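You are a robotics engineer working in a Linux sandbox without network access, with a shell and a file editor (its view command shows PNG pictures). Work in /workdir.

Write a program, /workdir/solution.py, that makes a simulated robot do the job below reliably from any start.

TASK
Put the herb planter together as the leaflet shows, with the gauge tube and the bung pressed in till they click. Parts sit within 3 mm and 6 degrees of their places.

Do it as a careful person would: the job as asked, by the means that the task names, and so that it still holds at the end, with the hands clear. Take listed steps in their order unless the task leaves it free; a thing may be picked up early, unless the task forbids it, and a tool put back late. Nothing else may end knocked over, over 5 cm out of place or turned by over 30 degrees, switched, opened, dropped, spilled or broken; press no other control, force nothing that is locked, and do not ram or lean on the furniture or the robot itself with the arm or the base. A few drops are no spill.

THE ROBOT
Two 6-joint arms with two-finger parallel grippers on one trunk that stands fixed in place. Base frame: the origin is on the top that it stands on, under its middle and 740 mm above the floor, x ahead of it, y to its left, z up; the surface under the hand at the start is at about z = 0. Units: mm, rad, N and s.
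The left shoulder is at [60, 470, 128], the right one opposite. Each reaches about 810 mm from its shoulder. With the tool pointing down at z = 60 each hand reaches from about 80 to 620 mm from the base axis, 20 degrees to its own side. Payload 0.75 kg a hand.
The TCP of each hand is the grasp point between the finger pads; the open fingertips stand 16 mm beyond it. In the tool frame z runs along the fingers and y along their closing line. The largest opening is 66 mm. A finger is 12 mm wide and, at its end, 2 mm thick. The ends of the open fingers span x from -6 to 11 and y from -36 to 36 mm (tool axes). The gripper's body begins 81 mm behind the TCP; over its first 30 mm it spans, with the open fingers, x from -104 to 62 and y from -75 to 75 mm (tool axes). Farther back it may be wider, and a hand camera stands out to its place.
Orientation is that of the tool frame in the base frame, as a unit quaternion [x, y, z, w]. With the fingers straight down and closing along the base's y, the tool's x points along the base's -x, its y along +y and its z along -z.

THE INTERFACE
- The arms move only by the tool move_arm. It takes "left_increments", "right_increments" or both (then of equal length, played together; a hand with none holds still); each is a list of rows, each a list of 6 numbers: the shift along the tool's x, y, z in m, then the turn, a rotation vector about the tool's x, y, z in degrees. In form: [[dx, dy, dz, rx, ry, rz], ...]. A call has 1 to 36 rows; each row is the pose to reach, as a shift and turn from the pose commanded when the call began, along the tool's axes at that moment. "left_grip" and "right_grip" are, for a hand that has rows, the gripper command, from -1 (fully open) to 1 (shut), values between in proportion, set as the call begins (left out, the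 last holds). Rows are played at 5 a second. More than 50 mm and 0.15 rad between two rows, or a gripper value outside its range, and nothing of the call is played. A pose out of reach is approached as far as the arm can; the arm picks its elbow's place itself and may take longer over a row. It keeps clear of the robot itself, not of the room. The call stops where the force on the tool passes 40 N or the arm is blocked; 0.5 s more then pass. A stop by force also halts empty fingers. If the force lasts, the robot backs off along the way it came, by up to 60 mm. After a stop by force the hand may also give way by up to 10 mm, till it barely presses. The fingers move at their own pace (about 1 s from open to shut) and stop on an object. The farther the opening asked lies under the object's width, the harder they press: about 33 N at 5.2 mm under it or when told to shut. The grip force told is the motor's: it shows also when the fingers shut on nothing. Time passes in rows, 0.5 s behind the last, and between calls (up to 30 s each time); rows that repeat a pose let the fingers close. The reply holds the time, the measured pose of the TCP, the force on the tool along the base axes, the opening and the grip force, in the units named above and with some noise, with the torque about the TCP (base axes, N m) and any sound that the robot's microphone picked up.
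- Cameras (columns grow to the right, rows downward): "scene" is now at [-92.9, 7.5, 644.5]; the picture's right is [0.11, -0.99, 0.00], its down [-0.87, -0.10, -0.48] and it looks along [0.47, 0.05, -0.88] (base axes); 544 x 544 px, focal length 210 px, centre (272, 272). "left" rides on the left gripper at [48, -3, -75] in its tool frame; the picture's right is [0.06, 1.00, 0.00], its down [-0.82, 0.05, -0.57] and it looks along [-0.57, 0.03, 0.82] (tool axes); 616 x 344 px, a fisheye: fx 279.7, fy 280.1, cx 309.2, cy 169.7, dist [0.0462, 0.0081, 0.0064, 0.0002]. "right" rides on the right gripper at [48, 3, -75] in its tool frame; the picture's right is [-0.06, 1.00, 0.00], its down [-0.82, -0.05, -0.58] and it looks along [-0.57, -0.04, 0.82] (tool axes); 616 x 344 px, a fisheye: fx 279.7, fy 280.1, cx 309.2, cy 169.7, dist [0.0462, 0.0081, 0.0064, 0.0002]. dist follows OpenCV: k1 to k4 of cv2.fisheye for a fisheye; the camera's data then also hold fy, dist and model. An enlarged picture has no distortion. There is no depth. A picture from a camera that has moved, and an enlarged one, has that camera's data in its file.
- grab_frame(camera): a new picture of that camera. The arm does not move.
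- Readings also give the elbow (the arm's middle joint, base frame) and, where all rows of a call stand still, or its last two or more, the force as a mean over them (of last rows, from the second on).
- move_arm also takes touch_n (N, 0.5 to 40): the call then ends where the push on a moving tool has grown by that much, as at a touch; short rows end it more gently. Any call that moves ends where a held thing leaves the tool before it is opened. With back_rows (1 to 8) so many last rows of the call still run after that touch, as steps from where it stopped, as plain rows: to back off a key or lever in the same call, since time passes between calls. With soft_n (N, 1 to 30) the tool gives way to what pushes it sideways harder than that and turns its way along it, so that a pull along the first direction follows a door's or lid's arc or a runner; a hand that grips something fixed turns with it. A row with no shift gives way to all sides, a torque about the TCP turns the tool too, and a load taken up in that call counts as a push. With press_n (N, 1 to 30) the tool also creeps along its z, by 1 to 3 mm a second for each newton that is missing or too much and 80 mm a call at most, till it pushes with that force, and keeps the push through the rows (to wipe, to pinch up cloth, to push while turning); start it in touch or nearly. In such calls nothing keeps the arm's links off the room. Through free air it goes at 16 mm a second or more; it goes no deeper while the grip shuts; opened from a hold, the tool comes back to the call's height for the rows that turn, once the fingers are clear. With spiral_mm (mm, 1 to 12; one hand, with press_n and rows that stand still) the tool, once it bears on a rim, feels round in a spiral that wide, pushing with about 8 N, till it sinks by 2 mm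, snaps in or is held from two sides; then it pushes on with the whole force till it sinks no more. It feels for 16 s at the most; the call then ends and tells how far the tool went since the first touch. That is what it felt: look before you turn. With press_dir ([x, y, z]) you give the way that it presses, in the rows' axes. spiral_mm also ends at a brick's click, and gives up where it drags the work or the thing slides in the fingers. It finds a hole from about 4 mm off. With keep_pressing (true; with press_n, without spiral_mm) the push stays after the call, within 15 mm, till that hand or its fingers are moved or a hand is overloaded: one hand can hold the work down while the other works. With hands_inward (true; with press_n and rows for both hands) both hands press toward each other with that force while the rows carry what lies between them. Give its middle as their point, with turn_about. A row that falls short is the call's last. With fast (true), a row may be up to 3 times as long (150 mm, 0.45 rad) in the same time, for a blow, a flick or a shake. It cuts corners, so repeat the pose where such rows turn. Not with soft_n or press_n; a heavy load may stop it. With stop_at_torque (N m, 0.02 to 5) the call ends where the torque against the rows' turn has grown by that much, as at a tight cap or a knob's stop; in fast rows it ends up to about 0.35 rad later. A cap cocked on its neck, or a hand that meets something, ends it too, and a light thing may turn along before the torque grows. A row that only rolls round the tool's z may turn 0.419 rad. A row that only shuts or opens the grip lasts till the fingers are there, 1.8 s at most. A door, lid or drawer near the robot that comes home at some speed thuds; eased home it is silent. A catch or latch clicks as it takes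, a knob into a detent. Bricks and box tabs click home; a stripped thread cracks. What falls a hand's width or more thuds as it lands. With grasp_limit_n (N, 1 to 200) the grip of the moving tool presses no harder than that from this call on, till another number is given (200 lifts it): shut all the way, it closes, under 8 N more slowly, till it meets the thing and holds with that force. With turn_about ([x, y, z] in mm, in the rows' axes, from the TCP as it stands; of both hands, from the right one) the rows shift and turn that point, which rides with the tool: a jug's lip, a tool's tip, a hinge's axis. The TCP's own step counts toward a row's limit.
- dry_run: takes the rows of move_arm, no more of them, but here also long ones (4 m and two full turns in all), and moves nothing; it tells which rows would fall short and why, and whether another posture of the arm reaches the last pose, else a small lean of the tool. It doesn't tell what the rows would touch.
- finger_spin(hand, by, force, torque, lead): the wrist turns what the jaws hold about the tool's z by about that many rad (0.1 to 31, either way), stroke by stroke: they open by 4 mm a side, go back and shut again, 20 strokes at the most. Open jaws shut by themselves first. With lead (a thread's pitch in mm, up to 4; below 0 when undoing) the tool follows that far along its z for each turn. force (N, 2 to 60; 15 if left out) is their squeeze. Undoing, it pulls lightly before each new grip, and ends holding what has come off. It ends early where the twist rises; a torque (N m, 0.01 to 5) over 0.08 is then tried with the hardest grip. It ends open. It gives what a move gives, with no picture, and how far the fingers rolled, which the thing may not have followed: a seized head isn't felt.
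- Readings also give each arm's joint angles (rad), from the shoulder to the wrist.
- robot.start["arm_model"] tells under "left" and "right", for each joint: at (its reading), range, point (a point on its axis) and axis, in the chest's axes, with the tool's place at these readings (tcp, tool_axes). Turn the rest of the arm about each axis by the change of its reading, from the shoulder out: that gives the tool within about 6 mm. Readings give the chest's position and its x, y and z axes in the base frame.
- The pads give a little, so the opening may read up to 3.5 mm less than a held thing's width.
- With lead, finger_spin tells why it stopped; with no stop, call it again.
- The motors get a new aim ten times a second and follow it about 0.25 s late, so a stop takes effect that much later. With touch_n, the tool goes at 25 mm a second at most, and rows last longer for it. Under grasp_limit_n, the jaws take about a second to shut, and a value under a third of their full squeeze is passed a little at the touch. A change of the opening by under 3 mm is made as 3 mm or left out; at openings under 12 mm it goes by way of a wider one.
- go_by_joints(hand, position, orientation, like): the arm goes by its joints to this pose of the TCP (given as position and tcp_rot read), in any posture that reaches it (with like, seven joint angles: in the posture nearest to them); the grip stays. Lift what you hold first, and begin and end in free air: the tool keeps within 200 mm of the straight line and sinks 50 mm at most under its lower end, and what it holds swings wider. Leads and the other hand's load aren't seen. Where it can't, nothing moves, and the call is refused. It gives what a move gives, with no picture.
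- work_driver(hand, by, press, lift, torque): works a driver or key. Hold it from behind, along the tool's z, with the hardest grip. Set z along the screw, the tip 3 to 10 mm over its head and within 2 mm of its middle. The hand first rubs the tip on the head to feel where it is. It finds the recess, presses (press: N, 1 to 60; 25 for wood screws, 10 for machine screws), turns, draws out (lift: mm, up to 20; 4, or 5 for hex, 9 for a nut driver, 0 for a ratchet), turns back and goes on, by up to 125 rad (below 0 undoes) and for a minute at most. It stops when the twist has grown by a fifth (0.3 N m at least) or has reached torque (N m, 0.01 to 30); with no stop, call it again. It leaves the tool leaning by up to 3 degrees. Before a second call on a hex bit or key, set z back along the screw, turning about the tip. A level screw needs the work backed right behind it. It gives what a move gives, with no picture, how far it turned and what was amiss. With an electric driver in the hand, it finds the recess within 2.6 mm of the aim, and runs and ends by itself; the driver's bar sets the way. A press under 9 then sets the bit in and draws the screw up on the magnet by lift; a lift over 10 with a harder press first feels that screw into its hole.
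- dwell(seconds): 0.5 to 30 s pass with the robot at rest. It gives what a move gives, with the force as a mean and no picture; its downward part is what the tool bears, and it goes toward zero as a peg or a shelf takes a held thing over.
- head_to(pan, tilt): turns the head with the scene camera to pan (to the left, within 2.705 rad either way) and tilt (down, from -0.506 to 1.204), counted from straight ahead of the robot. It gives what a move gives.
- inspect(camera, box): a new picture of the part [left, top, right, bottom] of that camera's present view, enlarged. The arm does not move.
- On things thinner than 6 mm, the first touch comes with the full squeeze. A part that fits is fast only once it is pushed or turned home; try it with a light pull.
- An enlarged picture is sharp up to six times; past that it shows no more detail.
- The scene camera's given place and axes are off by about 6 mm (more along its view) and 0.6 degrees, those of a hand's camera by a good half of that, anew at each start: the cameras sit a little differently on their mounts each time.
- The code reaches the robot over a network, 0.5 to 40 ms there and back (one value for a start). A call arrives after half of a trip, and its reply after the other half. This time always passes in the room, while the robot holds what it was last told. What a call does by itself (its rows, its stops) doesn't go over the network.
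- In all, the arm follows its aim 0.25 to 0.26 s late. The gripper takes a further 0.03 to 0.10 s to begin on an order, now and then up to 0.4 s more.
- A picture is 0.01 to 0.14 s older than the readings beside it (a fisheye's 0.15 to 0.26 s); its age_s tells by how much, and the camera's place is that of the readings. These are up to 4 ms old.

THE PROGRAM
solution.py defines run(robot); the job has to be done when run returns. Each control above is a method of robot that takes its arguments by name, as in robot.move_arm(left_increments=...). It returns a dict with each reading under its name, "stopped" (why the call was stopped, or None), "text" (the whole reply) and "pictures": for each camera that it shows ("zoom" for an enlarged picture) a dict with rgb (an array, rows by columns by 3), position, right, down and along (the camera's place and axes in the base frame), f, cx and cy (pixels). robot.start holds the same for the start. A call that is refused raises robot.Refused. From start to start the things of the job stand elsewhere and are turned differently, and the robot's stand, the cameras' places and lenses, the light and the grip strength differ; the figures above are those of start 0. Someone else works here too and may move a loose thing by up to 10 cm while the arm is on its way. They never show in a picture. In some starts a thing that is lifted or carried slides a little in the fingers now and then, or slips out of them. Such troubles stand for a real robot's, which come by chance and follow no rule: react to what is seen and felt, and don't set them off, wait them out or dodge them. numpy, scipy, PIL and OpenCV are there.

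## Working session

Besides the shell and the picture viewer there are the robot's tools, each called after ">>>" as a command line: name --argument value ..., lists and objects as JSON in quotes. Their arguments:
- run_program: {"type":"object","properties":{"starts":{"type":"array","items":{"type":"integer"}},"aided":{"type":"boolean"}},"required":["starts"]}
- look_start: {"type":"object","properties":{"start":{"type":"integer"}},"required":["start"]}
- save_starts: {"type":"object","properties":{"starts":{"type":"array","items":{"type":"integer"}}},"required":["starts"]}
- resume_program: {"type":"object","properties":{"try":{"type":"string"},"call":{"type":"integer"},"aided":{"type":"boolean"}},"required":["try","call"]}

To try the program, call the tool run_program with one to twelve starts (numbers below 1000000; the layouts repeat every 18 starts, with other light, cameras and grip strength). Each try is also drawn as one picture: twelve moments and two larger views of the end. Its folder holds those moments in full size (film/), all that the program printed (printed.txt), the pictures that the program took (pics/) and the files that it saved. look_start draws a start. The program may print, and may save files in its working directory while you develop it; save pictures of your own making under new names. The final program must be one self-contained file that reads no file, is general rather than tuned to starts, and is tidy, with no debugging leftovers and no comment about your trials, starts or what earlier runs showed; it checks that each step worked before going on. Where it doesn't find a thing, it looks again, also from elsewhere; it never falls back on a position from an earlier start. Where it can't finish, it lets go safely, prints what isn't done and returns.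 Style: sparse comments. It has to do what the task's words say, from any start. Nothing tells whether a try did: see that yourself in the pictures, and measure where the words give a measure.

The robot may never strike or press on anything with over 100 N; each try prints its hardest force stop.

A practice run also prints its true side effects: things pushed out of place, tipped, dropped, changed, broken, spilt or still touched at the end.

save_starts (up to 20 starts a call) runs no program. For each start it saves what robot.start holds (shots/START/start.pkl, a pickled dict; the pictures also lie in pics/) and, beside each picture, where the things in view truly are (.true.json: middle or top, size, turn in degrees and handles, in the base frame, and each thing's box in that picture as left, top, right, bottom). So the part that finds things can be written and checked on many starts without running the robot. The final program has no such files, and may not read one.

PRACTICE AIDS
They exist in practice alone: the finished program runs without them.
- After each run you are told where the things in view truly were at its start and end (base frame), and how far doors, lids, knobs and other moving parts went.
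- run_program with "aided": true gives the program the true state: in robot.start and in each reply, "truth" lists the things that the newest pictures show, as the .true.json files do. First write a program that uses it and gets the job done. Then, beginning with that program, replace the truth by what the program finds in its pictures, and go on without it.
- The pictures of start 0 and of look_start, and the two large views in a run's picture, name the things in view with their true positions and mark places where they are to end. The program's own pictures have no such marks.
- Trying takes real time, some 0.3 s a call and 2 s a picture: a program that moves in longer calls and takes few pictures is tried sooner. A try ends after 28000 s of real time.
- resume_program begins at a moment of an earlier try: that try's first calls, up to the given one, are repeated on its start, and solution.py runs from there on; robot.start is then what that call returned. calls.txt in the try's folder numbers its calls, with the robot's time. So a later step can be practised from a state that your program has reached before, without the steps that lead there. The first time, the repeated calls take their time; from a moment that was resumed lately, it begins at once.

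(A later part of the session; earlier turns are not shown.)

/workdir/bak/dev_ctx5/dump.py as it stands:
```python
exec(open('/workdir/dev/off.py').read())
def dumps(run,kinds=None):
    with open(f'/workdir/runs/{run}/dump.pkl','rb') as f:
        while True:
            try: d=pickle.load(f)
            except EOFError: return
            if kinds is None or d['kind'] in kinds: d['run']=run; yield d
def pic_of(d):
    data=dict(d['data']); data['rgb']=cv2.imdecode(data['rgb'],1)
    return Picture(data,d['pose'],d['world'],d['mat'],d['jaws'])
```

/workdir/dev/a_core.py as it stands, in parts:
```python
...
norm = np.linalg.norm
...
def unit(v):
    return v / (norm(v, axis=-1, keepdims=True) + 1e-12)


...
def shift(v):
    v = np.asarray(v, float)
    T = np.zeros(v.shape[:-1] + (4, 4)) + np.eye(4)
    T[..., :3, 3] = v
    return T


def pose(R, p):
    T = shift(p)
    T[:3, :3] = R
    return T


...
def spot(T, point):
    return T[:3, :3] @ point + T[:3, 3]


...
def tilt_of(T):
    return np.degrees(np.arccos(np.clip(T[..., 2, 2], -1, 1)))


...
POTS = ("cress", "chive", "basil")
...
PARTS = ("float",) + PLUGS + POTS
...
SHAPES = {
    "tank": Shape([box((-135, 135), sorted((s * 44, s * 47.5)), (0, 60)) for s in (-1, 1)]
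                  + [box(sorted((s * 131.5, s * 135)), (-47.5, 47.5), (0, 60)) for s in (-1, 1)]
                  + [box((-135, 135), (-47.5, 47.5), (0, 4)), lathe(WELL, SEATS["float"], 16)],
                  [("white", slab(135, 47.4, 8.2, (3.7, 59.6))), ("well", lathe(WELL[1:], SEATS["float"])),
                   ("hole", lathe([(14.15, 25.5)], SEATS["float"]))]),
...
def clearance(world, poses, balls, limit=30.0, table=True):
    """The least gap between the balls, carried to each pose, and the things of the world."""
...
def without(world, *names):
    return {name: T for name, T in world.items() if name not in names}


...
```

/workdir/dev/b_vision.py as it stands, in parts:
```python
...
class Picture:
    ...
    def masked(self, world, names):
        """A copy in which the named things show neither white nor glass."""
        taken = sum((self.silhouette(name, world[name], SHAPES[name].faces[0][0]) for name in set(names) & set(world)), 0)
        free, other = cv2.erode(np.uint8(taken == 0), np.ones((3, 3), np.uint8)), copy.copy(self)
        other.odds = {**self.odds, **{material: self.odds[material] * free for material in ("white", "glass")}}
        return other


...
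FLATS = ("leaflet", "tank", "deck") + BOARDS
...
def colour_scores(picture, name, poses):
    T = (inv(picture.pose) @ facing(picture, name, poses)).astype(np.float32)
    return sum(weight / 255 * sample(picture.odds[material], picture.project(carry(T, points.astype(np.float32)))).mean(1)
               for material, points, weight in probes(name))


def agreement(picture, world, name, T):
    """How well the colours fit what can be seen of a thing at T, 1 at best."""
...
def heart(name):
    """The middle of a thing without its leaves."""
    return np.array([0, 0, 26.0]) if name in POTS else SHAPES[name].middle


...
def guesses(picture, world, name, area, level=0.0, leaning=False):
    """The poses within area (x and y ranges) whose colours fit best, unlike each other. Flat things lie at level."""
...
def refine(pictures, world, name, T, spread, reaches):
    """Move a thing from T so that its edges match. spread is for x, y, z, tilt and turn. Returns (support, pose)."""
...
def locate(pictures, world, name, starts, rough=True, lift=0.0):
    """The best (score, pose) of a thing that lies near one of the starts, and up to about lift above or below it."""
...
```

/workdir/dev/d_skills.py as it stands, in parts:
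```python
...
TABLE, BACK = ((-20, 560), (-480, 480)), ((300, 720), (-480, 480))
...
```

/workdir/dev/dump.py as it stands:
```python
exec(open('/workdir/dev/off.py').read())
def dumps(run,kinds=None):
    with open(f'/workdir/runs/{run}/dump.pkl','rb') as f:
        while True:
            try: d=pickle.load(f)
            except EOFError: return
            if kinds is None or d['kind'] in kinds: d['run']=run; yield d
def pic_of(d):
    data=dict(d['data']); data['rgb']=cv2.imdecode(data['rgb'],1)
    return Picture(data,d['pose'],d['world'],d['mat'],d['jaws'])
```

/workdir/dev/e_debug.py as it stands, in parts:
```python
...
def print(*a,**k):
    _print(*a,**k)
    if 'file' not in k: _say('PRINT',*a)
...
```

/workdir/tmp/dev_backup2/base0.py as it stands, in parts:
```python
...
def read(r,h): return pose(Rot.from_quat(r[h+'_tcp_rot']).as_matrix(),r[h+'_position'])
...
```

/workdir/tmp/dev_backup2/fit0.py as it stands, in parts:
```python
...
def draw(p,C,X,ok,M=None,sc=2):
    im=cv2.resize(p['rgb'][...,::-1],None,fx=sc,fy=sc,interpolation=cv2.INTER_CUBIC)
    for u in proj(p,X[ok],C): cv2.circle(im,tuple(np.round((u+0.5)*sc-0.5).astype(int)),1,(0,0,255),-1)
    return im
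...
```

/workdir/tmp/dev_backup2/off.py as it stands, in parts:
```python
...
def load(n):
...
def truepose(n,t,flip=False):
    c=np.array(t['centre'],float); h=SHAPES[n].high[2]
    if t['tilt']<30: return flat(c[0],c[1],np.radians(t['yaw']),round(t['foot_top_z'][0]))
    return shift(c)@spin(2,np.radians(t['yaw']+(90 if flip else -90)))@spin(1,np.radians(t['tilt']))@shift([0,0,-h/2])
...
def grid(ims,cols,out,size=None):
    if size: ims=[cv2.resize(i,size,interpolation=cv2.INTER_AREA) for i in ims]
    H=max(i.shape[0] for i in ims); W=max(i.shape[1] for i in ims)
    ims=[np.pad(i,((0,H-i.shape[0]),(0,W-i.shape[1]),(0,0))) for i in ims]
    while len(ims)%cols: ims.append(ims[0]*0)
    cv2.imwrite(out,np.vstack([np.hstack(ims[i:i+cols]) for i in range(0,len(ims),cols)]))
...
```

View /workdir/tmp/m.png

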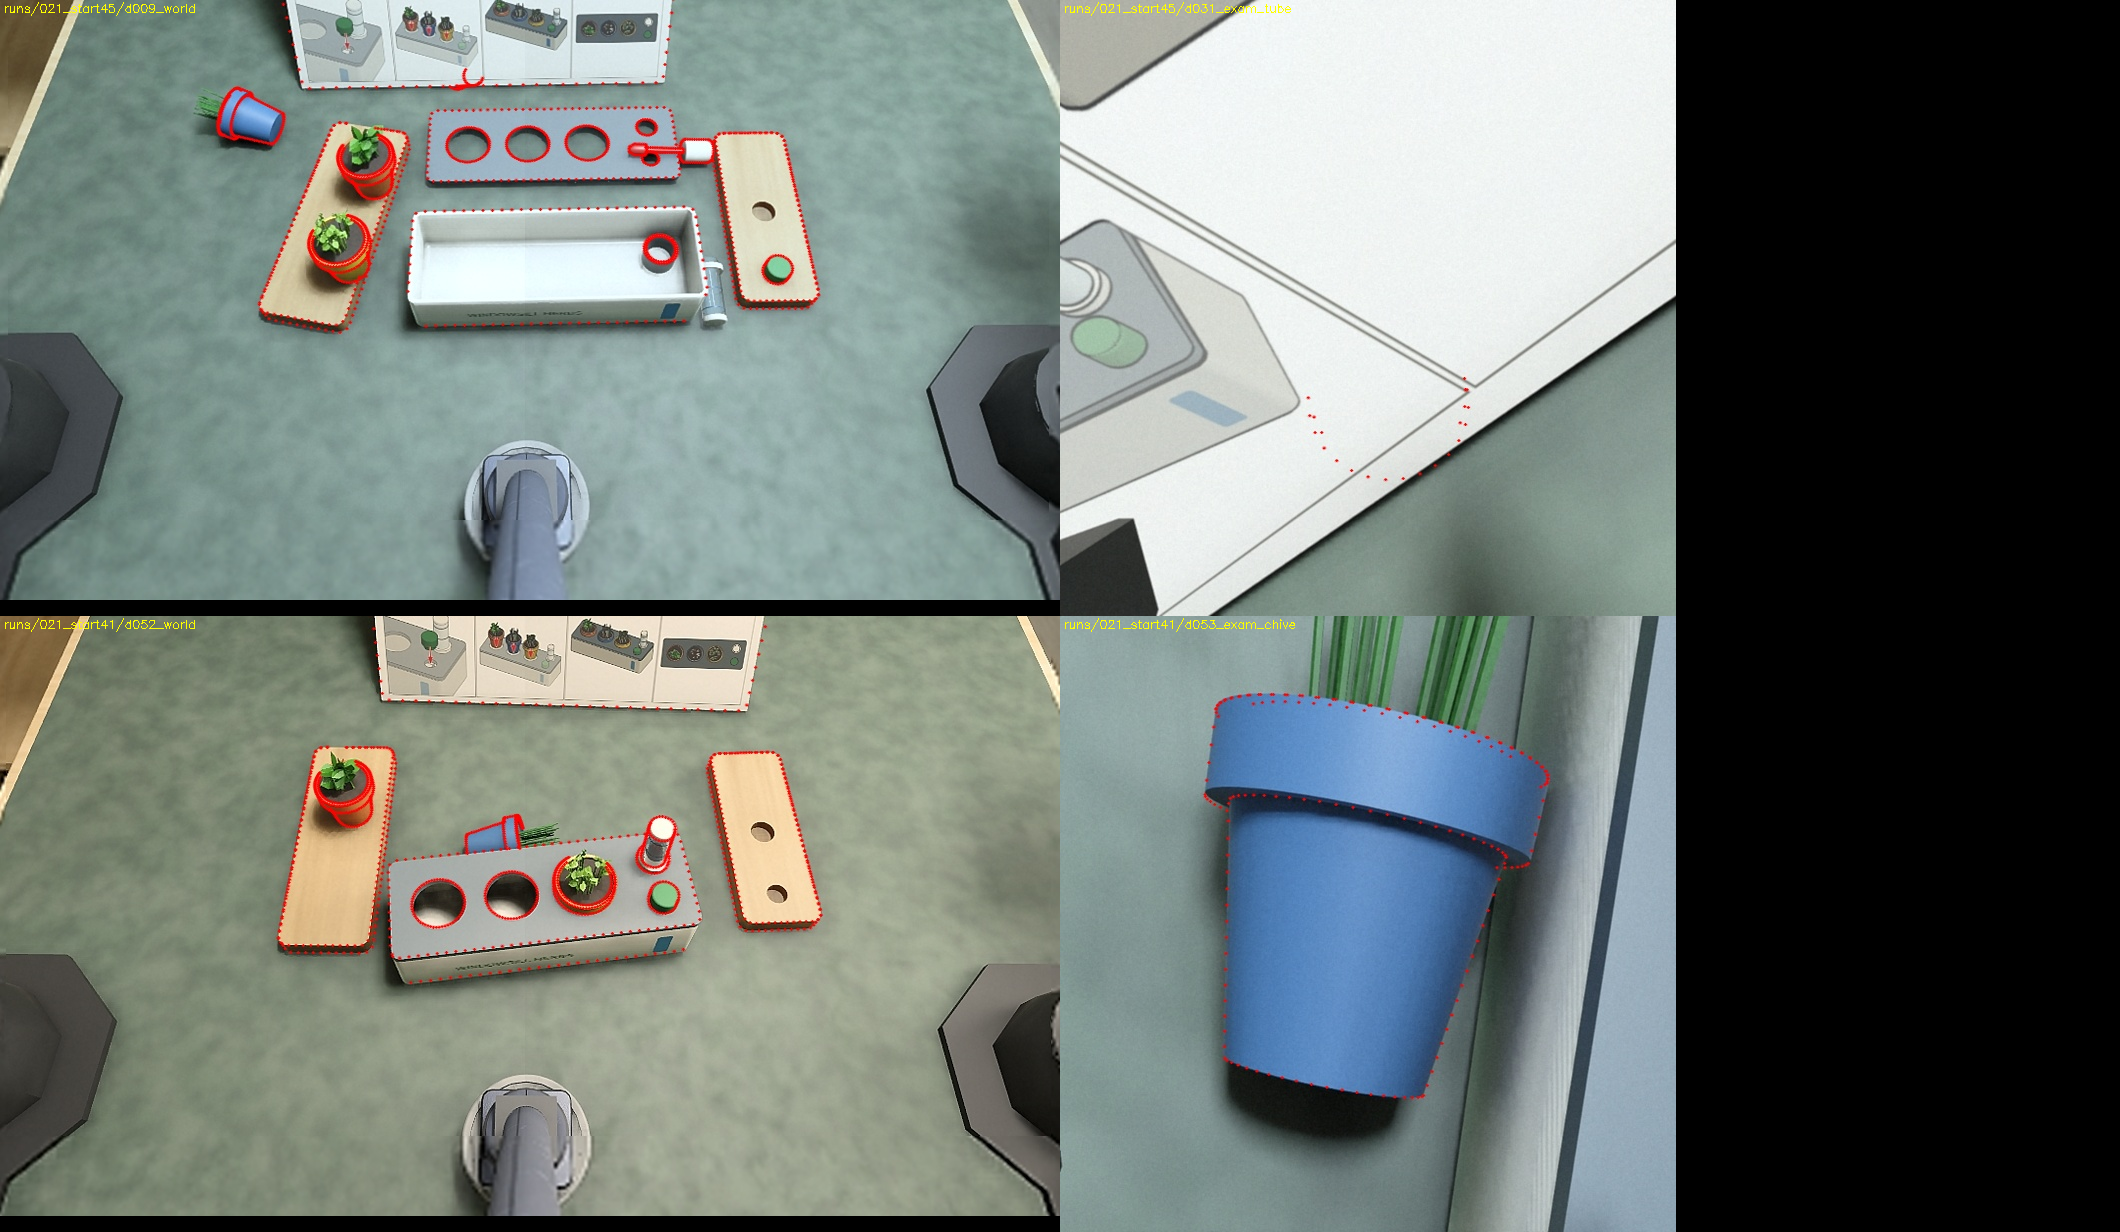

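```bash
cd /workdir; cat > tmp/a1.py <<'EOF'
exec(open('/workdir/dev/dump.py').read())
d=next(dumps('021_start45',['world'])); pic=pic_of(d); W=without(d['world'],'tube'); TABLE=((-20,560),(-480,480))
Tt=truepose('tube',d['truth']['tube']); print(d['truth']['tube'])
for flip in (0,1):
    Tt=truepose('tube',d['truth']['tube'],flip); Tt=shift([2.5,-0.5,0])@Tt
    for p in (pic.masked(W,('tank','leaflet','float')),pic):
        s,T=locate([p],W,'tube',[Tt]); print('true',flip,round(s,2),T[:3,3],colour_scores(p,'tube',T[None]),agreement(p,W,'tube',T))
for p in (pic.masked(W,('tank','leaflet','float')),pic):
    for G in guesses(p,W,'tube',TABLE):
        s,T=locate([p],W,'tube',[G]); print(spot(G,heart('tube')),round(float(tilt_of(G))),colour_scores(p,'tube',G[None]),round(s,2),'' if T is None else (spot(T,heart('tube')),round(agreement(p,W,'tube',T),2), clearance(W,T,SHAPES['tube'].balls).round(1)))
    print()
im=draw(pic,W,sc=3)[1450:1800,2450:2750]; od=cv2.resize(np.dstack([pic.odds['white'],pic.masked(W,('tank',)).odds['white'],pic.odds['glass']]),None,fx=3,fy=3)[1450:1800,2450:2750]
cv2.imwrite('tmp/m.png',cv2.resize(np.hstack([im,od]),None,fx=2,fy=2))
EOF
python3 tmp/a1.py
```

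```text
{'name': 'gauge tube', 'centre': [198.0, -180.0, 13.0], 'size': [29.0, 29.0, 65.0], 'yaw': 91.0, 'tilt': 92, 'foot_top_z': [-8.0, 33.0]}
true 0 0.28 [ 164.24 -177.24   13.91] [0.22] 0.25405845357010726
true 0 0.32 [ 164.12 -177.19   14.17] [0.3] 0.32409421630287333
true 1 0.39 [ 234.38 -178.55   14.54] [0.46] 0.5349728020240354
true 1 0.4 [ 234.37 -179.17   13.77] [0.56] 0.5408475648323846
[ 200.   -187.5    13.72] 92 [0.64] 0.25 (array([ 201.44, -185.56,   13.7 ]), np.float64(0.59), np.float64(0.3))
[ 202.5  -180.     13.72] 92 [0.62] 0.39 (array([ 201.52, -178.49,   13.74]), np.float64(0.55), np.float64(-0.2))
[ 195.   -182.5    13.72] 92 [0.49] 0.35 (array([ 195.59, -180.32,   13.65]), np.float64(0.47), np.float64(-1.8))
[ 202.5  -185.     13.72] 92 [0.48] 0.3 (array([ 201.43, -183.5 ,   13.66]), np.float64(0.6), np.float64(-1.2))
[ 200.   -182.5    13.72] 92 [0.45] 0.26 (array([ 201.52, -180.83,   13.71]), np.float64(0.52), np.float64(-1.4))
[ 187.5  -185.     32.55] 0 [0.4] 0.18 (array([ 187.29, -182.79,   32.57]), np.float64(0.32), np.float64(0.0))
[ 247.5  -135.     36.55] 0 [0.38] 0.08 (array([ 250.81, -138.28,   36.62]), np.float64(0.07), np.float64(-8.3))
[ 250.   -135.     36.55] 180 [0.38] 0.04 (array([ 249.84, -137.65,   36.57]), np.float64(0.05), np.float64(-4.9))
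[ 225.   -127.5    36.55] 180 [0.38] 0.2 (array([ 224.45, -128.21,   36.56]), np.float64(0.34), np.float64(-4.9))
[ 288.78 -245.54   42.35] 0 [-0.] 0.0 
[ 400.9  -135.45   39.45] 0 [0.08] 0.03 (array([ 403.71, -135.65,   39.5 ]), np.float64(0.02), np.float64(-6.1))

[ 482.5  -150.     32.55] 0 [0.65] 0.3 (array([ 482.75, -150.41,   32.54]), np.float64(0.75), np.float64(-13.1))
[ 202.5  -180.     13.72] 92 [0.64] 0.4 (array([ 201.48, -178.48,   13.74]), np.float64(0.54), np.float64(-0.2))
[475.    52.5   13.72] 92 [0.64] 0.36 (array([475.18,  52.12,  13.72]), np.float64(0.77), np.float64(-12.2))
[475.    95.    13.72] 92 [0.63] 0.4 (array([474.46,  94.49,  13.7 ]), np.float64(0.77), np.float64(-12.1))
[262.5  100.    36.55] 0 [0.61] 0.2 (array([264.13,  99.04,  36.55]), np.float64(0.7), np.float64(-1.7))
[ 480.   -152.5    13.72] 92 [0.6] 0.26 (array([ 482.09, -153.04,   13.77]), np.float64(0.54), np.float64(-13.9))
[ 282.5  -142.5    13.72] 92 [0.6] 0.0 
[ 492.5  -152.5    32.55] 180 [0.57] 0.13 (array([ 493.  , -150.33,   32.54]), np.float64(0.52), np.float64(-16.6))
[ 288.78 -245.54   42.35] 0 [-0.] 0.0 
[ 400.9  -135.45   39.45] 0 [0.08] 0.02 (array([ 403.62, -135.68,   39.5 ]), np.float64(0.03), np.float64(-6.1))
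```

View /workdir/tmp/m.png

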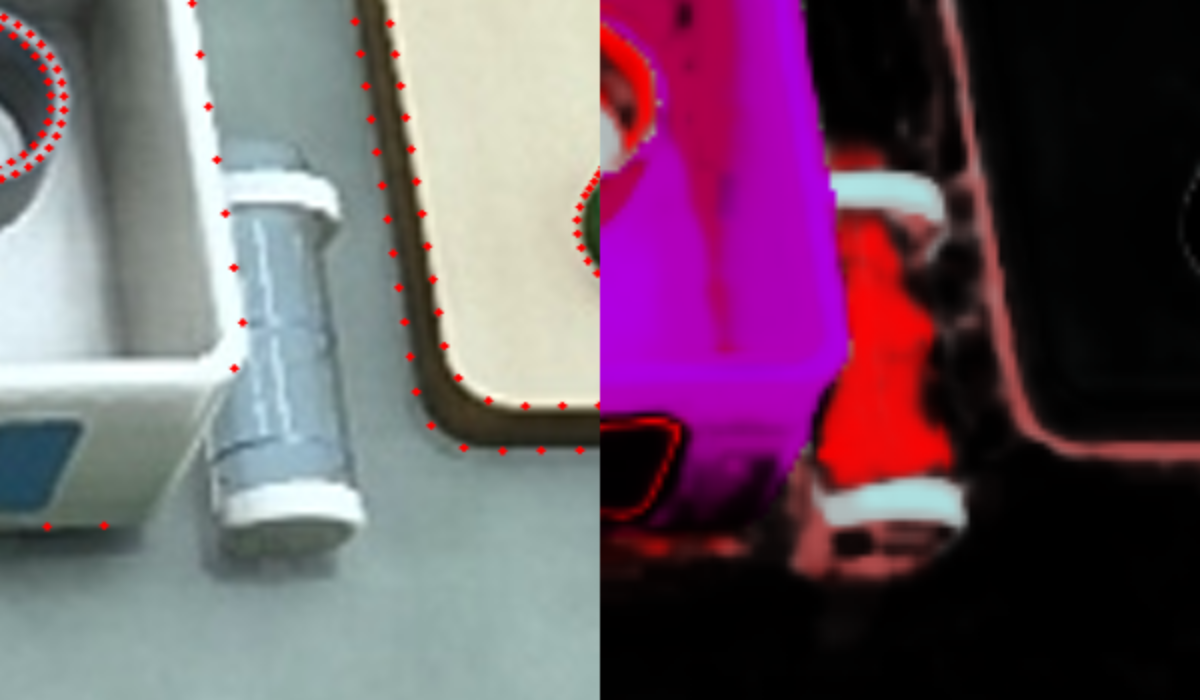

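```bash
cd /workdir; cat > tmp/a2.py <<'EOF'
exec(open('/workdir/dev/dump.py').read())
import os
runs=sorted(os.path.basename(p) for p in glob.glob('/workdir/runs/01[6-9]_*')+glob.glob('/workdir/runs/02*'))
out=[]
for run in runs:
    if not os.path.exists(f'/workdir/runs/{run}/dump.pkl'): continue
    ex=[]
    for d in dumps(run,['world','exam']):
        if d['kind']=='exam': ex.append(d); continue
        break
    else: continue
    out.append((run,d,ex))
pickle.dump(out,open('tmp/first.pkl','wb'))
def parts(p,W,n,T):
    s,_=refine([p],without(W,n),n,T,(0,0,0,0),[2*(1 if n in POTS else .7)])
    return s,agreement(p,W,n,T)
for run,d,ex in out:
    sc=pic_of(d); W=d['world']; line=run[:3]+'/'+run[9:]
    for e in ex:
        n=e['name']
        if n in('tube','float','bung') and n in W:
            T=W[n]; a=parts(sc,W,n,T); b=parts(pic_of(e),W,n,T)
            line+=f" | {n[0]} {float(tilt_of(T)):3.0f} {a[0]:.2f} {a[1]:.2f}  {b[0]:.2f} {b[1]:.2f}"
    print(line,flush=True)
EOF
python3 tmp/a2.py
```

```text
016/40 | f   0 0.77 0.65  0.80 0.72 | t  92 0.61 0.86  0.79 0.78 | b   0 0.60 0.82  0.78 0.70
016/41 | f   0 0.67 0.63  0.78 0.86 | t  93 0.66 0.77  0.70 0.81 | b   0 0.71 0.79  0.82 0.66
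016/42 | f  85 0.75 0.90  0.83 0.93 | t   0 0.81 0.57  0.73 0.77 | b  90 0.70 0.94  0.82 0.89
016/45 | f  84 0.65 0.87  0.81 0.90 | t  93 0.52 0.68  0.81 0.69 | b   0 0.72 0.90  0.82 0.90
017/40 | f   0 0.74 0.65  0.78 0.74 | t  92 0.59 0.86  0.80 0.72 | b   0 0.62 0.82  0.75 0.80
017/43 | f   0 0.75 0.64  0.86 0.80 | t   0 0.74 0.65  0.81 0.82 | b  89 0.76 0.94  0.84 0.95
017/44 | f  90 0.71 0.91  0.87 0.88 | t   0 0.66 0.69  0.88 0.66 | b  91 0.59 0.94  0.82 0.95
017/46 | f   0 0.70 0.58  0.82 0.74 | t   0 0.75 0.55  0.73 0.84 | b  90 0.84 0.94  0.82 0.92
018/36 | f  85 0.62 0.89  0.80 0.80 | t  93 0.71 0.74  0.75 0.64 | b   0 0.83 0.91  0.83 0.91
018/37 | f   0 0.64 0.57  0.83 0.75 | t  92 0.46 0.50  0.77 0.82 | b  89 0.45 0.91  0.85 0.94
018/38 | f  90 0.75 0.85  0.85 0.91 | t   1 0.71 0.65  0.72 0.67 | b  90 0.67 0.94  0.84 0.94
018/39 | f  90 0.70 0.90  0.86 0.90 | t   1 0.77 0.62  0.74 0.82 | b   0 0.84 0.90  0.84 0.90
018/47 | f   0 0.72 0.62  0.86 0.92 | t  92 0.58 0.74  0.79 0.80 | b   0 0.84 0.91  0.82 0.91
018/48 | f  83 0.65 0.88  0.82 0.90 | t  92 0.61 0.78  0.80 0.59 | b   0 0.83 0.91  0.82 0.89
018/49 | f   0 0.68 0.51  0.53 0.25 | t  92 0.62 0.79  0.86 0.82 | b  89 0.71 0.94  0.86 0.95
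018/50 | f   0 0.75 0.74  0.85 0.88 | t   0 0.78 0.66  0.87 0.82 | b   0 0.83 0.91  0.84 0.91
018/51 | f   0 0.72 0.68  0.83 0.51 | t   0 0.76 0.50  0.72 0.78 | b   0 0.66 0.79  0.83 0.69
018/52 | f   0 0.78 0.64  0.77 0.77 | t   0 0.79 0.61  0.71 0.76 | b   0 0.84 0.91  0.81 0.91
018/53 | f   0 0.73 0.65  0.82 0.74 | t  92 0.69 0.68  0.81 0.71 | b  90 0.71 0.94  0.86 0.95
019/36 | f  84 0.60 0.88  0.82 0.83 | t  92 0.72 0.75  0.76 0.67 | b   0 0.79 0.91  0.83 0.91
019/53 | f   0 0.69 0.67  0.82 0.77 | t  92 0.66 0.71  0.81 0.73 | b  90 0.69 0.94  0.85 0.95
020/54 | f  85 0.66 0.90  0.85 0.90 | t  93 0.67 0.73  0.81 0.84 | b   0 0.82 0.91  0.84 0.91
020/55 | f   0 0.79 0.67  0.82 0.72 | t  93 0.53 0.84  0.75 0.86 | b  88 0.56 0.94  0.82 0.92
020/56 | f  90 0.78 0.80  0.87 0.88 | t   0 0.74 0.72  0.87 0.75 | b  91 0.66 0.94  0.83 0.95
020/57 | f  90 0.70 0.90  0.86 0.92 | t   0 0.71 0.70  0.77 0.79 | b   0 0.81 0.91  0.83 0.78
020/58 | f   0 0.73 0.71  0.80 0.73 | t  93 0.51 0.84  0.80 0.73 | b   0 0.66 0.86  0.78 0.77
020/59 | f   0 0.71 0.63  0.76 0.75 | t  93 0.75 0.78  0.78 0.78 | b   0 0.67 0.78  0.81 0.69
021/41 | f   0 0.64 0.59  0.73 0.75 | t  93 0.66 0.78  0.79 0.81 | b   0 0.69 0.81  0.81 0.71
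021/42 | f  85 0.75 0.91  0.84 0.91 | t   0 0.81 0.62  0.75 0.16 | b  90 0.70 0.94  0.82 0.94
021/45 | f  84 0.62 0.89  0.85 0.67 | t  46 0.66 0.70  0.35 0.07 | b   0 0.81 0.90  0.83 0.91
021/55 | f   0 0.77 0.68  0.82 0.72 | t  92 0.51 0.82  0.76 0.86 | b  88 0.55 0.94  0.84 0.92
021/56 | f  90 0.82 0.81  0.87 0.92 | t   0 0.78 0.71  0.87 0.78 | b  90 0.67 0.94  0.84 0.95
021/58 | f   0 0.73 0.68  0.81 0.73 | t  93 0.49 0.83  0.76 0.66 | b   0 0.66 0.89  0.84 0.84
```

```bash
cd /workdir; cat > tmp/a3.py <<'EOF'
exec(open('/workdir/dev/dump.py').read())
out=pickle.load(open('tmp/first.pkl','rb'))
def parts(p,W,n,T):
    s,_=refine([p],without(W,n),n,T,(0,0,0,0),[2*(1 if n in POTS else .7)])
    return s,agreement(p,W,n,T)
res=[]
for run,d,ex in out[int(sys.argv[1]):-6:3]:
    sc=pic_of(d); W=d['world']
    for e in ex:
        p=pic_of(e); c=spot(W[e['name']],heart(e['name']))
        for n in ('tube','bung','float'):
            if e['name']==n or n=='bung' and e['name'] not in POTS or n=='float' and e['name']!='basil' or n=='tube' and e['name'] in POTS: continue
            r=140 if e['name'] in FLATS else 70
            area=[(c[0]-r,c[0]+r),(c[1]-r,c[1]+r)]
            for lean in (False,True):
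                G=[g for g in guesses(sc,W,n,area,leaning=lean) if norm(spot(g,heart(n))-spot(W[n],heart(n)))>55]
                s,T=locate([sc],W,n,G,lift=6*lean)
                if T is None: continue
                s1=s
                if lean:
                    ray=unit(sc.pose[:3,3]-spot(T,heart(n))); G=shift(np.outer(range(-40,41,8),ray))@T
                s,T=locate([sc,p],W,n,G,lift=6*lean)
                if T is None or max(s,s1)<0.3: continue
                print(run[:3]+'/'+run[9:],e['name'],n,'lean' if lean else '',f'{s1:.2f} {s:.2f}',np.array(parts(sc,W,n,T)+parts(p,W,n,T)),spot(T,heart(n)).round(),round(float(tilt_of(T))),'gap',clearance(without(W,n),T,SHAPES[n].balls).round(1),flush=True)
EOF
(timeout 550 python3 tmp/a3.py 0 > tmp/o0.txt &  timeout 550 python3 tmp/a3.py 1 > tmp/o1.txt; wait); cat tmp/o0.txt tmp/o1.txt
```

```text
016/40 tank tube  0.36 0.31 [0.44 0.51 0.27 0.09] [158. -67.  14.] 89 gap -7.3
016/40 tank tube lean 0.38 0.33 [0.47 0.62 0.24 0.26] [ 81. 196.  48.] 48 gap -1.7
016/40 float tube lean 0.34 0.24 [0.41 0.64 0.14 0.33] [ 285. -131.   50.] 135 gap -6.4
016/40 bung tube  0.42 0.42 [0.55 0.63 0.   0.  ] [ 285. -131.   33.] 0 gap -8.2
016/40 bung tube lean 0.32 0.32 [0.42 0.61 0.   0.  ] [ 279. -129.   56.] 129 gap -2.3
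016/40 cress bung  0.31 0.31 [0.43 0.52 0.   0.  ] [277. 359.  11.] 180 gap -0.1
016/40 cress bung lean 0.32 0.35 [0.41 0.63 0.   0.  ] [281. 365.   2.] 47 gap -11.2
016/40 basil bung lean 0.23 0.32 [0.35 0.48 0.43 0.53] [169. 359.  -7.] 25 gap -20.4
016/45 float tube lean 0.42 0.38 [0.36 0.46 0.43 0.79] [ 381. -191.   -4.] 42 gap -34.5
017/44 deck tube  0.50 0.50 [0.57 0.8  0.   0.  ] [471.  19.  14.] 91 gap -14.2
017/44 deck tube lean 0.42 0.43 [0.53 0.66 0.   0.  ] [459.  -0.  27.] 46 gap -17.2
017/44 tank tube lean 0.28 0.37 [0.59 0.3  0.29 0.45] [ 283. -160.   15.] 43 gap -15.2
017/44 float tube lean 0.41 0.34 [0.54 0.78 0.19 0.  ] [ 143. -208.   64.] 41 gap 10.3
017/44 bung tube  0.54 0.53 [0.6  0.8  0.39 0.69] [ 460. -205.   13.] 88 gap -14.3
017/44 bung tube lean 0.42 0.50 [0.62 0.7  0.   0.  ] [ 465. -227.   33.] 18 gap -15.3
018/37 deck tube  0.44 0.44 [0.49 0.8  0.   0.  ] [411. 112.  14.] 92 gap -13.0
018/37 deck tube lean 0.44 0.45 [0.56 0.62 0.   0.  ] [405.  75.  21.] 47 gap -14.6
018/37 tank tube  0.27 0.30 [0.55 0.   0.11 0.35] [174. 146.  14.] 95 gap -1.7
018/37 tank tube lean 0.31 0.29 [0.42 0.63 0.24 0.3 ] [216. -67.  35.] 43 gap -10.4
018/37 float tube  0.30 0.28 [0.4  0.47 0.   0.  ] [189. -67.  37.] 0 gap -8.3
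018/37 float tube lean 0.43 0.29 [0.61 0.55 0.19 0.09] [ 209. -128.   32.] 24 gap -5.9
018/37 bung tube  0.31 0.29 [0.37 0.57 0.   0.  ] [218. -70.  18.] 93 gap -7.4
018/37 bung tube lean 0.42 0.39 [0.59 0.56 0.21 0.06] [ 207. -127.   37.] 24 gap -5.3
018/47 deck tube  0.43 0.43 [0.48 0.82 0.   0.  ] [398.  77.  14.] 92 gap -13.0
018/47 deck tube lean 0.44 0.43 [0.59 0.55 0.   0.  ] [396.  48.  17.] 42 gap -13.5
018/47 tank tube  0.20 0.32 [0.57 0.35 0.28 0.  ] [201. 102.  13.] 96 gap -1.4
018/47 tank tube lean 0.34 0.31 [0.52 0.34 0.35 0.  ] [233. -54.   9.] 132 gap -20.5
018/47 float tube lean 0.39 0.31 [0.49 0.65 0.29 0.63] [ 220. -223.   58.] 39 gap -9.7
018/47 bung tube lean 0.33 0.41 [0.45 0.8  0.   0.  ] [ 217. -221.   61.] 42 gap -8.4
018/50 deck tube  0.47 0.47 [0.54 0.79 0.   0.  ] [460. -85.  14.] 91 gap -12.3
018/50 deck tube lean 0.37 0.39 [0.64 0.35 0.   0.  ] [ 271. -158.   19.] 61 gap -5.1
018/50 tank tube  0.27 0.42 [0.52 0.   0.6  0.47] [ 274. -154.   13.] 90 gap -1.2
018/50 tank tube lean 0.36 0.38 [0.61 0.35 0.32 0.48] [ 271. -159.   19.] 61 gap -4.9
018/50 float tube  0.36 0.24 [0.45 0.66 0.11 0.  ] [ 418. -227.   14.] 93 gap -3.0
018/50 float tube lean 0.41 0.36 [0.49 0.55 0.31 0.78] [ 360. -211.   57.] 43 gap -8.6
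018/50 bung tube lean 0.24 0.36 [0.56 0.42 0.   0.  ] [ 193. -171.   44.] 23 gap -1.4
018/53 deck tube  0.31 0.31 [0.39 0.63 0.   0.  ] [297. 129.  37.] 0 gap -1.6
018/53 deck tube lean 0.33 0.36 [0.53 0.49 0.   0.  ] [310. 133.  25.] 24 gap -8.8
018/53 tank tube lean 0.36 0.35 [0.5  0.65 0.19 0.23] [300. 142.  19.] 132 gap -10.4
018/53 float tube  0.33 0.29 [0.39 0.72 0.2  0.37] [ 492. -249.   32.] 1 gap -12.7
018/53 float tube lean 0.32 0.26 [0.43 0.57 0.22 0.22] [ 453. -188.   40.] 71 gap -7.3
020/54 deck tube  0.43 0.43 [0.48 0.77 0.   0.  ] [387.   7.  14.] 92 gap -13.0
020/54 deck tube lean 0.40 0.53 [0.62 0.73 0.   0.  ] [400.  48.  -5.] 43 gap -34.9
020/54 tank tube  0.35 0.35 [0.61 0.34 0.   0.  ] [222.  83.  14.] 92 gap -0.4
020/54 tank tube lean 0.34 0.26 [0.42 0.6  0.22 0.58] [154. -81.   9.] 69 gap -13.0
020/54 float tube  0.30 0.28 [0.36 0.67 0.29 0.4 ] [ 244. -120.   13.] 91 gap -3.9
020/54 float tube lean 0.39 0.37 [0.44 0.74 0.36 0.32] [ 246. -125.   31.] 42 gap -8.9
020/57 deck tube  0.45 0.45 [0.49 0.82 0.   0.  ] [352. 105.  14.] 90 gap -13.9
020/57 deck tube lean 0.45 0.48 [0.57 0.69 0.   0.  ] [125. 132.  38.] 40 gap -1.7
020/57 tank tube  0.34 0.29 [0.43 0.7  0.17 0.21] [160. 135.  14.] 96 gap -1.6
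020/57 tank tube lean 0.44 0.46 [0.68 0.52 0.34 0.45] [133. 138.  11.] 42 gap -19.4
020/57 float tube lean 0.44 0.37 [0.52 0.76 0.28 0.75] [ 185. -264.   36.] 41 gap -9.0
020/57 bung tube lean 0.51 0.48 [0.55 0.76 0.   0.  ] [ 184. -264.   36.] 39 gap -9.8
016/41 float tube lean 0.25 0.38 [0.57 0.15 0.3  0.69] [ 364. -238.   57.] 36 gap -6.9
017/40 deck tube  0.50 0.50 [0.56 0.82 0.   0.  ] [369. 134.  14.] 89 gap -13.6
017/40 deck tube lean 0.44 0.56 [0.64 0.77 0.   0.  ] [384. 107.  -4.] 42 gap -34.2
017/40 tank tube  0.32 0.34 [0.52 0.36 0.49 0.39] [110. 208.  14.] 90 gap -1.0
017/40 tank tube lean 0.34 0.41 [0.53 0.58 0.   0.46] [100. 215.  -9.] 115 gap -31.8
017/40 float tube lean 0.33 0.28 [0.42 0.63 0.24 0.23] [ 289. -132.   45.] 134 gap -10.1
017/40 bung tube  0.42 0.42 [0.53 0.68 0.   0.  ] [ 285. -130.   33.] 0 gap -8.2
017/40 bung tube lean 0.34 0.33 [0.4  0.65 0.   0.  ] [ 282. -129.   51.] 129 gap -5.6
017/40 cress bung  0.31 0.22 [0.34 0.58 0.22 0.26] [277. 356.  11.] 180 gap -0.2
017/40 cress bung lean 0.36 0.32 [0.43 0.65 0.3  0.24] [277. 359.  11.] 137 gap -4.6
017/46 deck tube  0.47 0.47 [0.53 0.79 0.   0.  ] [395. -31.  14.] 92 gap -13.2
017/46 deck tube lean 0.44 0.43 [0.53 0.69 0.   0.  ] [387.  -9.  24.] 44 gap -13.6
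017/46 tank tube  0.31 0.33 [0.51 0.   0.39 0.46] [162. 217.  15.] 93 gap -1.0
017/46 tank tube lean 0.35 0.34 [0.44 0.52 0.06 0.77] [152. 223.  -2.] 111 gap -23.2
017/46 float tube lean 0.28 0.32 [0.43 0.61 0.26 0.03] [150. -38.  15.] 35 gap -17.1
018/38 deck tube  0.42 0.42 [0.47 0.78 0.   0.  ] [471.  87.  14.] 92 gap -12.1
018/38 deck tube lean 0.35 0.32 [0.56 0.36 0.16 0.05] [ 280. -121.   24.] 59 gap -1.6
018/38 tank tube lean 0.34 0.36 [0.42 0.56 0.48 0.  ] [ 259. -102.   52.] 137 gap -1.3
018/38 float tube  0.31 0.31 [0.5  0.36 0.36 0.5 ] [ 420. -252.   13.] 79 gap -5.1
018/38 float tube lean 0.46 0.35 [0.62 0.36 0.38 0.49] [ 423. -245.   30.] 38 gap -8.9
018/38 bung tube lean 0.35 0.27 [0.43 0.5  0.17 0.  ] [ 274. -119.   35.] 57 gap -1.7
018/48 deck tube  0.41 0.41 [0.46 0.77 0.   0.  ] [518. 105.  14.] 91 gap -12.0
018/48 deck tube lean 0.29 0.40 [0.46 0.77 0.4  0.44] [ 390. -121.   33.] 47 gap -7.9
018/48 tank tube  0.32 0.31 [0.45 0.41 0.25 0.63] [283. 155.  14.] 97 gap -1.5
018/48 tank tube lean 0.35 0.39 [0.44 0.77 0.   0.  ] [ 394. -121.   27.] 46 gap -4.9
018/48 float tube lean 0.44 0.36 [0.47 0.78 0.31 0.44] [ 389. -122.   33.] 44 gap -7.8
018/51 deck tube  0.47 0.47 [0.52 0.8  0.   0.  ] [399. -45.  14.] 91 gap -13.7
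018/51 deck tube lean 0.41 0.56 [0.6 0.8 0.  0. ] [409.   7.  -4.] 45 gap -34.0
018/51 tank tube lean 0.34 0.37 [0.6  0.36 0.35 0.  ] [ 198. -105.    2.] 24 gap -31.5
018/51 float tube lean 0.36 0.34 [0.49 0.57 0.33 0.43] [ 301. -215.   53.] 47 gap -7.3
019/36 deck tube  0.43 0.43 [0.49 0.78 0.   0.  ] [389.  18.  14.] 93 gap -12.7
019/36 deck tube lean 0.46 0.45 [0.57 0.65 0.   0.  ] [378.  35.  26.] 45 gap -14.4
019/36 tank tube lean 0.28 0.32 [0.46 0.73 0.14 0.62] [155. -90.  11.] 40 gap -19.5
019/36 float tube lean 0.40 0.39 [0.53 0.75 0.32 0.27] [ 247. -125.   33.] 41 gap -8.2
020/55 deck tube  0.43 0.43 [0.48 0.8  0.   0.  ] [412. 101.  14.] 91 gap -13.3
020/55 deck tube lean 0.40 0.43 [0.58 0.56 0.   0.  ] [415.  79.  10.] 46 gap -19.5
020/55 tank tube lean 0.35 0.28 [0.7  0.42 0.15 0.21] [228. -23.  17.] 47 gap -11.5
020/55 float tube  0.36 0.26 [0.3  0.65 0.32 0.07] [ 204. -125.   32.] 0 gap -8.2
020/55 float tube lean 0.33 0.32 [0.44 0.64 0.29 0.57] [ 200. -119.   32.] 62 gap -8.8
020/55 bung tube  0.27 0.33 [0.41 0.   0.45 0.5 ] [233. -74.  18.] 95 gap -1.5
020/55 bung tube lean 0.33 0.24 [0.48 0.31 0.11 0.  ] [235. -70.  41.] 21 gap -1.5
020/58 deck tube  0.42 0.42 [0.47 0.79 0.   0.  ] [373.  84.  14.] 92 gap -13.2
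020/58 deck tube lean 0.39 0.42 [0.56 0.56 0.   0.  ] [366. 104.  21.] 43 gap -13.5
020/58 tank tube  0.34 0.27 [0.44 0.6  0.17 0.22] [159. -68.  14.] 90 gap -6.8
020/58 float tube lean 0.31 0.33 [0.51 0.66 0.26 0.31] [ 292. -135.   38.] 42 gap -7.0
020/58 bung tube  0.36 0.36 [0.46 0.56 0.   0.  ] [ 285. -132.   32.] 0 gap -8.2
020/58 bung tube lean 0.41 0.41 [0.52 0.61 0.   0.  ] [ 264. -123.   81.] 41 gap 11.3
```

```bash
cd /workdir; cat > tmp/a4.py <<'EOF'
exec(open('/workdir/dev/dump.py').read())
import os,collections
runs=sorted(os.path.basename(p) for p in glob.glob('/workdir/runs/01[6-9]_*')+glob.glob('/workdir/runs/02*'))
R=collections.defaultdict(list); ims=[]
for run in runs:
    if not os.path.exists(f'/workdir/runs/{run}/dump.pkl'): continue
    for d in dumps(run,['exam']):
        n=d['name']; T=d['T']
        if T is None: continue
        p=pic_of(d); W=without(d['world'],n)
        s,_=refine([p],W,n,T,(0,0,0,0),[3 if n in FLATS else 2*(1 if n in POTS else .7)]); a=agreement(p,W,n,T)
        R[n].append((round(s,2),round(a,2),run[:3]+'/'+run[9:],d['call']))
        if n in PARTS and (s<0.56 or a<0.2): im=draw(p,{**W,n:T},[n]); cv2.putText(im,f'{run} {n} {s:.2f} {a:.2f}',(5,40),0,0.8,(0,255,255),2); ims.append(im)
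for n in R: print(n,len(R[n]),sorted(R[n])[:6],'\n    agree',sorted(R[n],key=lambda r:r[1])[:4])
print(len(ims)); grid(ims[:20],5,'tmp/m.png',(360,360))
EOF
python3 tmp/a4.py | sed 's/np.float64//g'
```

```text
tank 47 [((0.16), (0.04), '016/41', 318), ((0.18), (0.07), '016/40', 463), ((0.18), (0.13), '016/45', 262), ((0.18), (0.25), '016/40', 425), ((0.19), (0.12), '016/41', 231), ((0.19), (0.2), '016/41', 208)] 
    agree [((0.22), (0.03), '020/56', 54), ((0.16), (0.04), '016/41', 318), ((0.18), (0.07), '016/40', 463), ((0.19), (0.12), '016/41', 231)]
float 92 [((0.53), (0.25), '018/49', 57), ((0.67), (0.64), '020/54', 168), ((0.67), (0.68), '016/42', 120), ((0.67), (0.71), '021/55', 269), ((0.71), (0.66), '017/43', 137), ((0.71), (0.74), '021/41', 229)] 
    agree [((0.53), (0.25), '018/49', 57), ((0.83), (0.51), '018/51', 58), ((0.8), (0.61), '018/37', 141), ((0.67), (0.64), '020/54', 168)]
tube 73 [((0.31), 0, '021/45', 327), ((0.34), 0, '021/45', 334), ((0.35), (0.07), '021/45', 61), ((0.37), (0.57), '021/45', 341), ((0.62), (0.65), '016/45', 388), ((0.7), (0.81), '016/41', 55)] 
    agree [((0.31), 0, '021/45', 327), ((0.34), 0, '021/45', 334), ((0.35), (0.07), '021/45', 61), ((0.75), (0.16), '021/42', 59)]
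bung 61 [((0.67), (0.66), '016/45', 525), ((0.75), (0.8), '017/40', 63), ((0.75), (0.94), '021/55', 117), ((0.78), (0.7), '016/40', 60), ((0.78), (0.77), '020/58', 62), ((0.78), (0.83), '021/55', 483)] 
    agree [((0.83), (0.63), '017/43', 371), ((0.82), (0.66), '016/41', 58), ((0.67), (0.66), '016/45', 525), ((0.83), (0.66), '018/49', 512)]
cress 73 [((0.05), (0.02), '020/56', 639), ((0.12), (0.03), '020/55', 448), ((0.33), (0.76), '016/45', 74), ((0.39), (0.5), '018/37', 510), ((0.52), (0.73), '021/41', 68), ((0.56), (0.53), '021/41', 526)] 
    agree [((0.05), (0.02), '020/56', 639), ((0.12), (0.03), '020/55', 448), ((0.75), (0.34), '016/42', 558), ((0.75), (0.34), '018/48', 531)]
chive 72 [((0.6), (0.67), '016/41', 65), ((0.62), (0.52), '021/56', 70), ((0.68), (0.42), '018/37', 70), ((0.68), (0.46), '018/38', 71), ((0.68), (0.74), '020/59', 71), ((0.69), (0.59), '018/50', 72)] 
    agree [((0.78), (0.38), '021/42', 684), ((0.68), (0.42), '018/37', 70), ((0.79), (0.44), '021/42', 69), ((0.68), (0.46), '018/38', 71)]
basil 64 [((0.07), (0.0), '020/58', 589), ((0.08), (0.11), '019/36', 73), ((0.39), (0.86), '016/45', 80), ((0.43), (0.89), '016/41', 68), ((0.45), (0.47), '018/37', 73), ((0.45), (0.91), '016/42', 69)] 
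    agree [((0.07), (0.0), '020/58', 589), ((0.08), (0.11), '019/36', 73), ((0.57), (0.42), '018/52', 72), ((0.45), (0.47), '018/37', 73)]
deck 107 [((0.31), (0.0), '016/40', 533), ((0.32), (0.0), '016/40', 615), ((0.34), (0.0), '016/40', 526), ((0.36), (0.04), '016/40', 574), ((0.68), (0.47), '021/55', 647), ((0.68), (0.57), '016/41', 756)] 
    agree [((0.34), (0.0), '016/40', 526), ((0.31), (0.0), '016/40', 533), ((0.32), (0.0), '016/40', 615), ((0.36), (0.04), '016/40', 574)]
26
```

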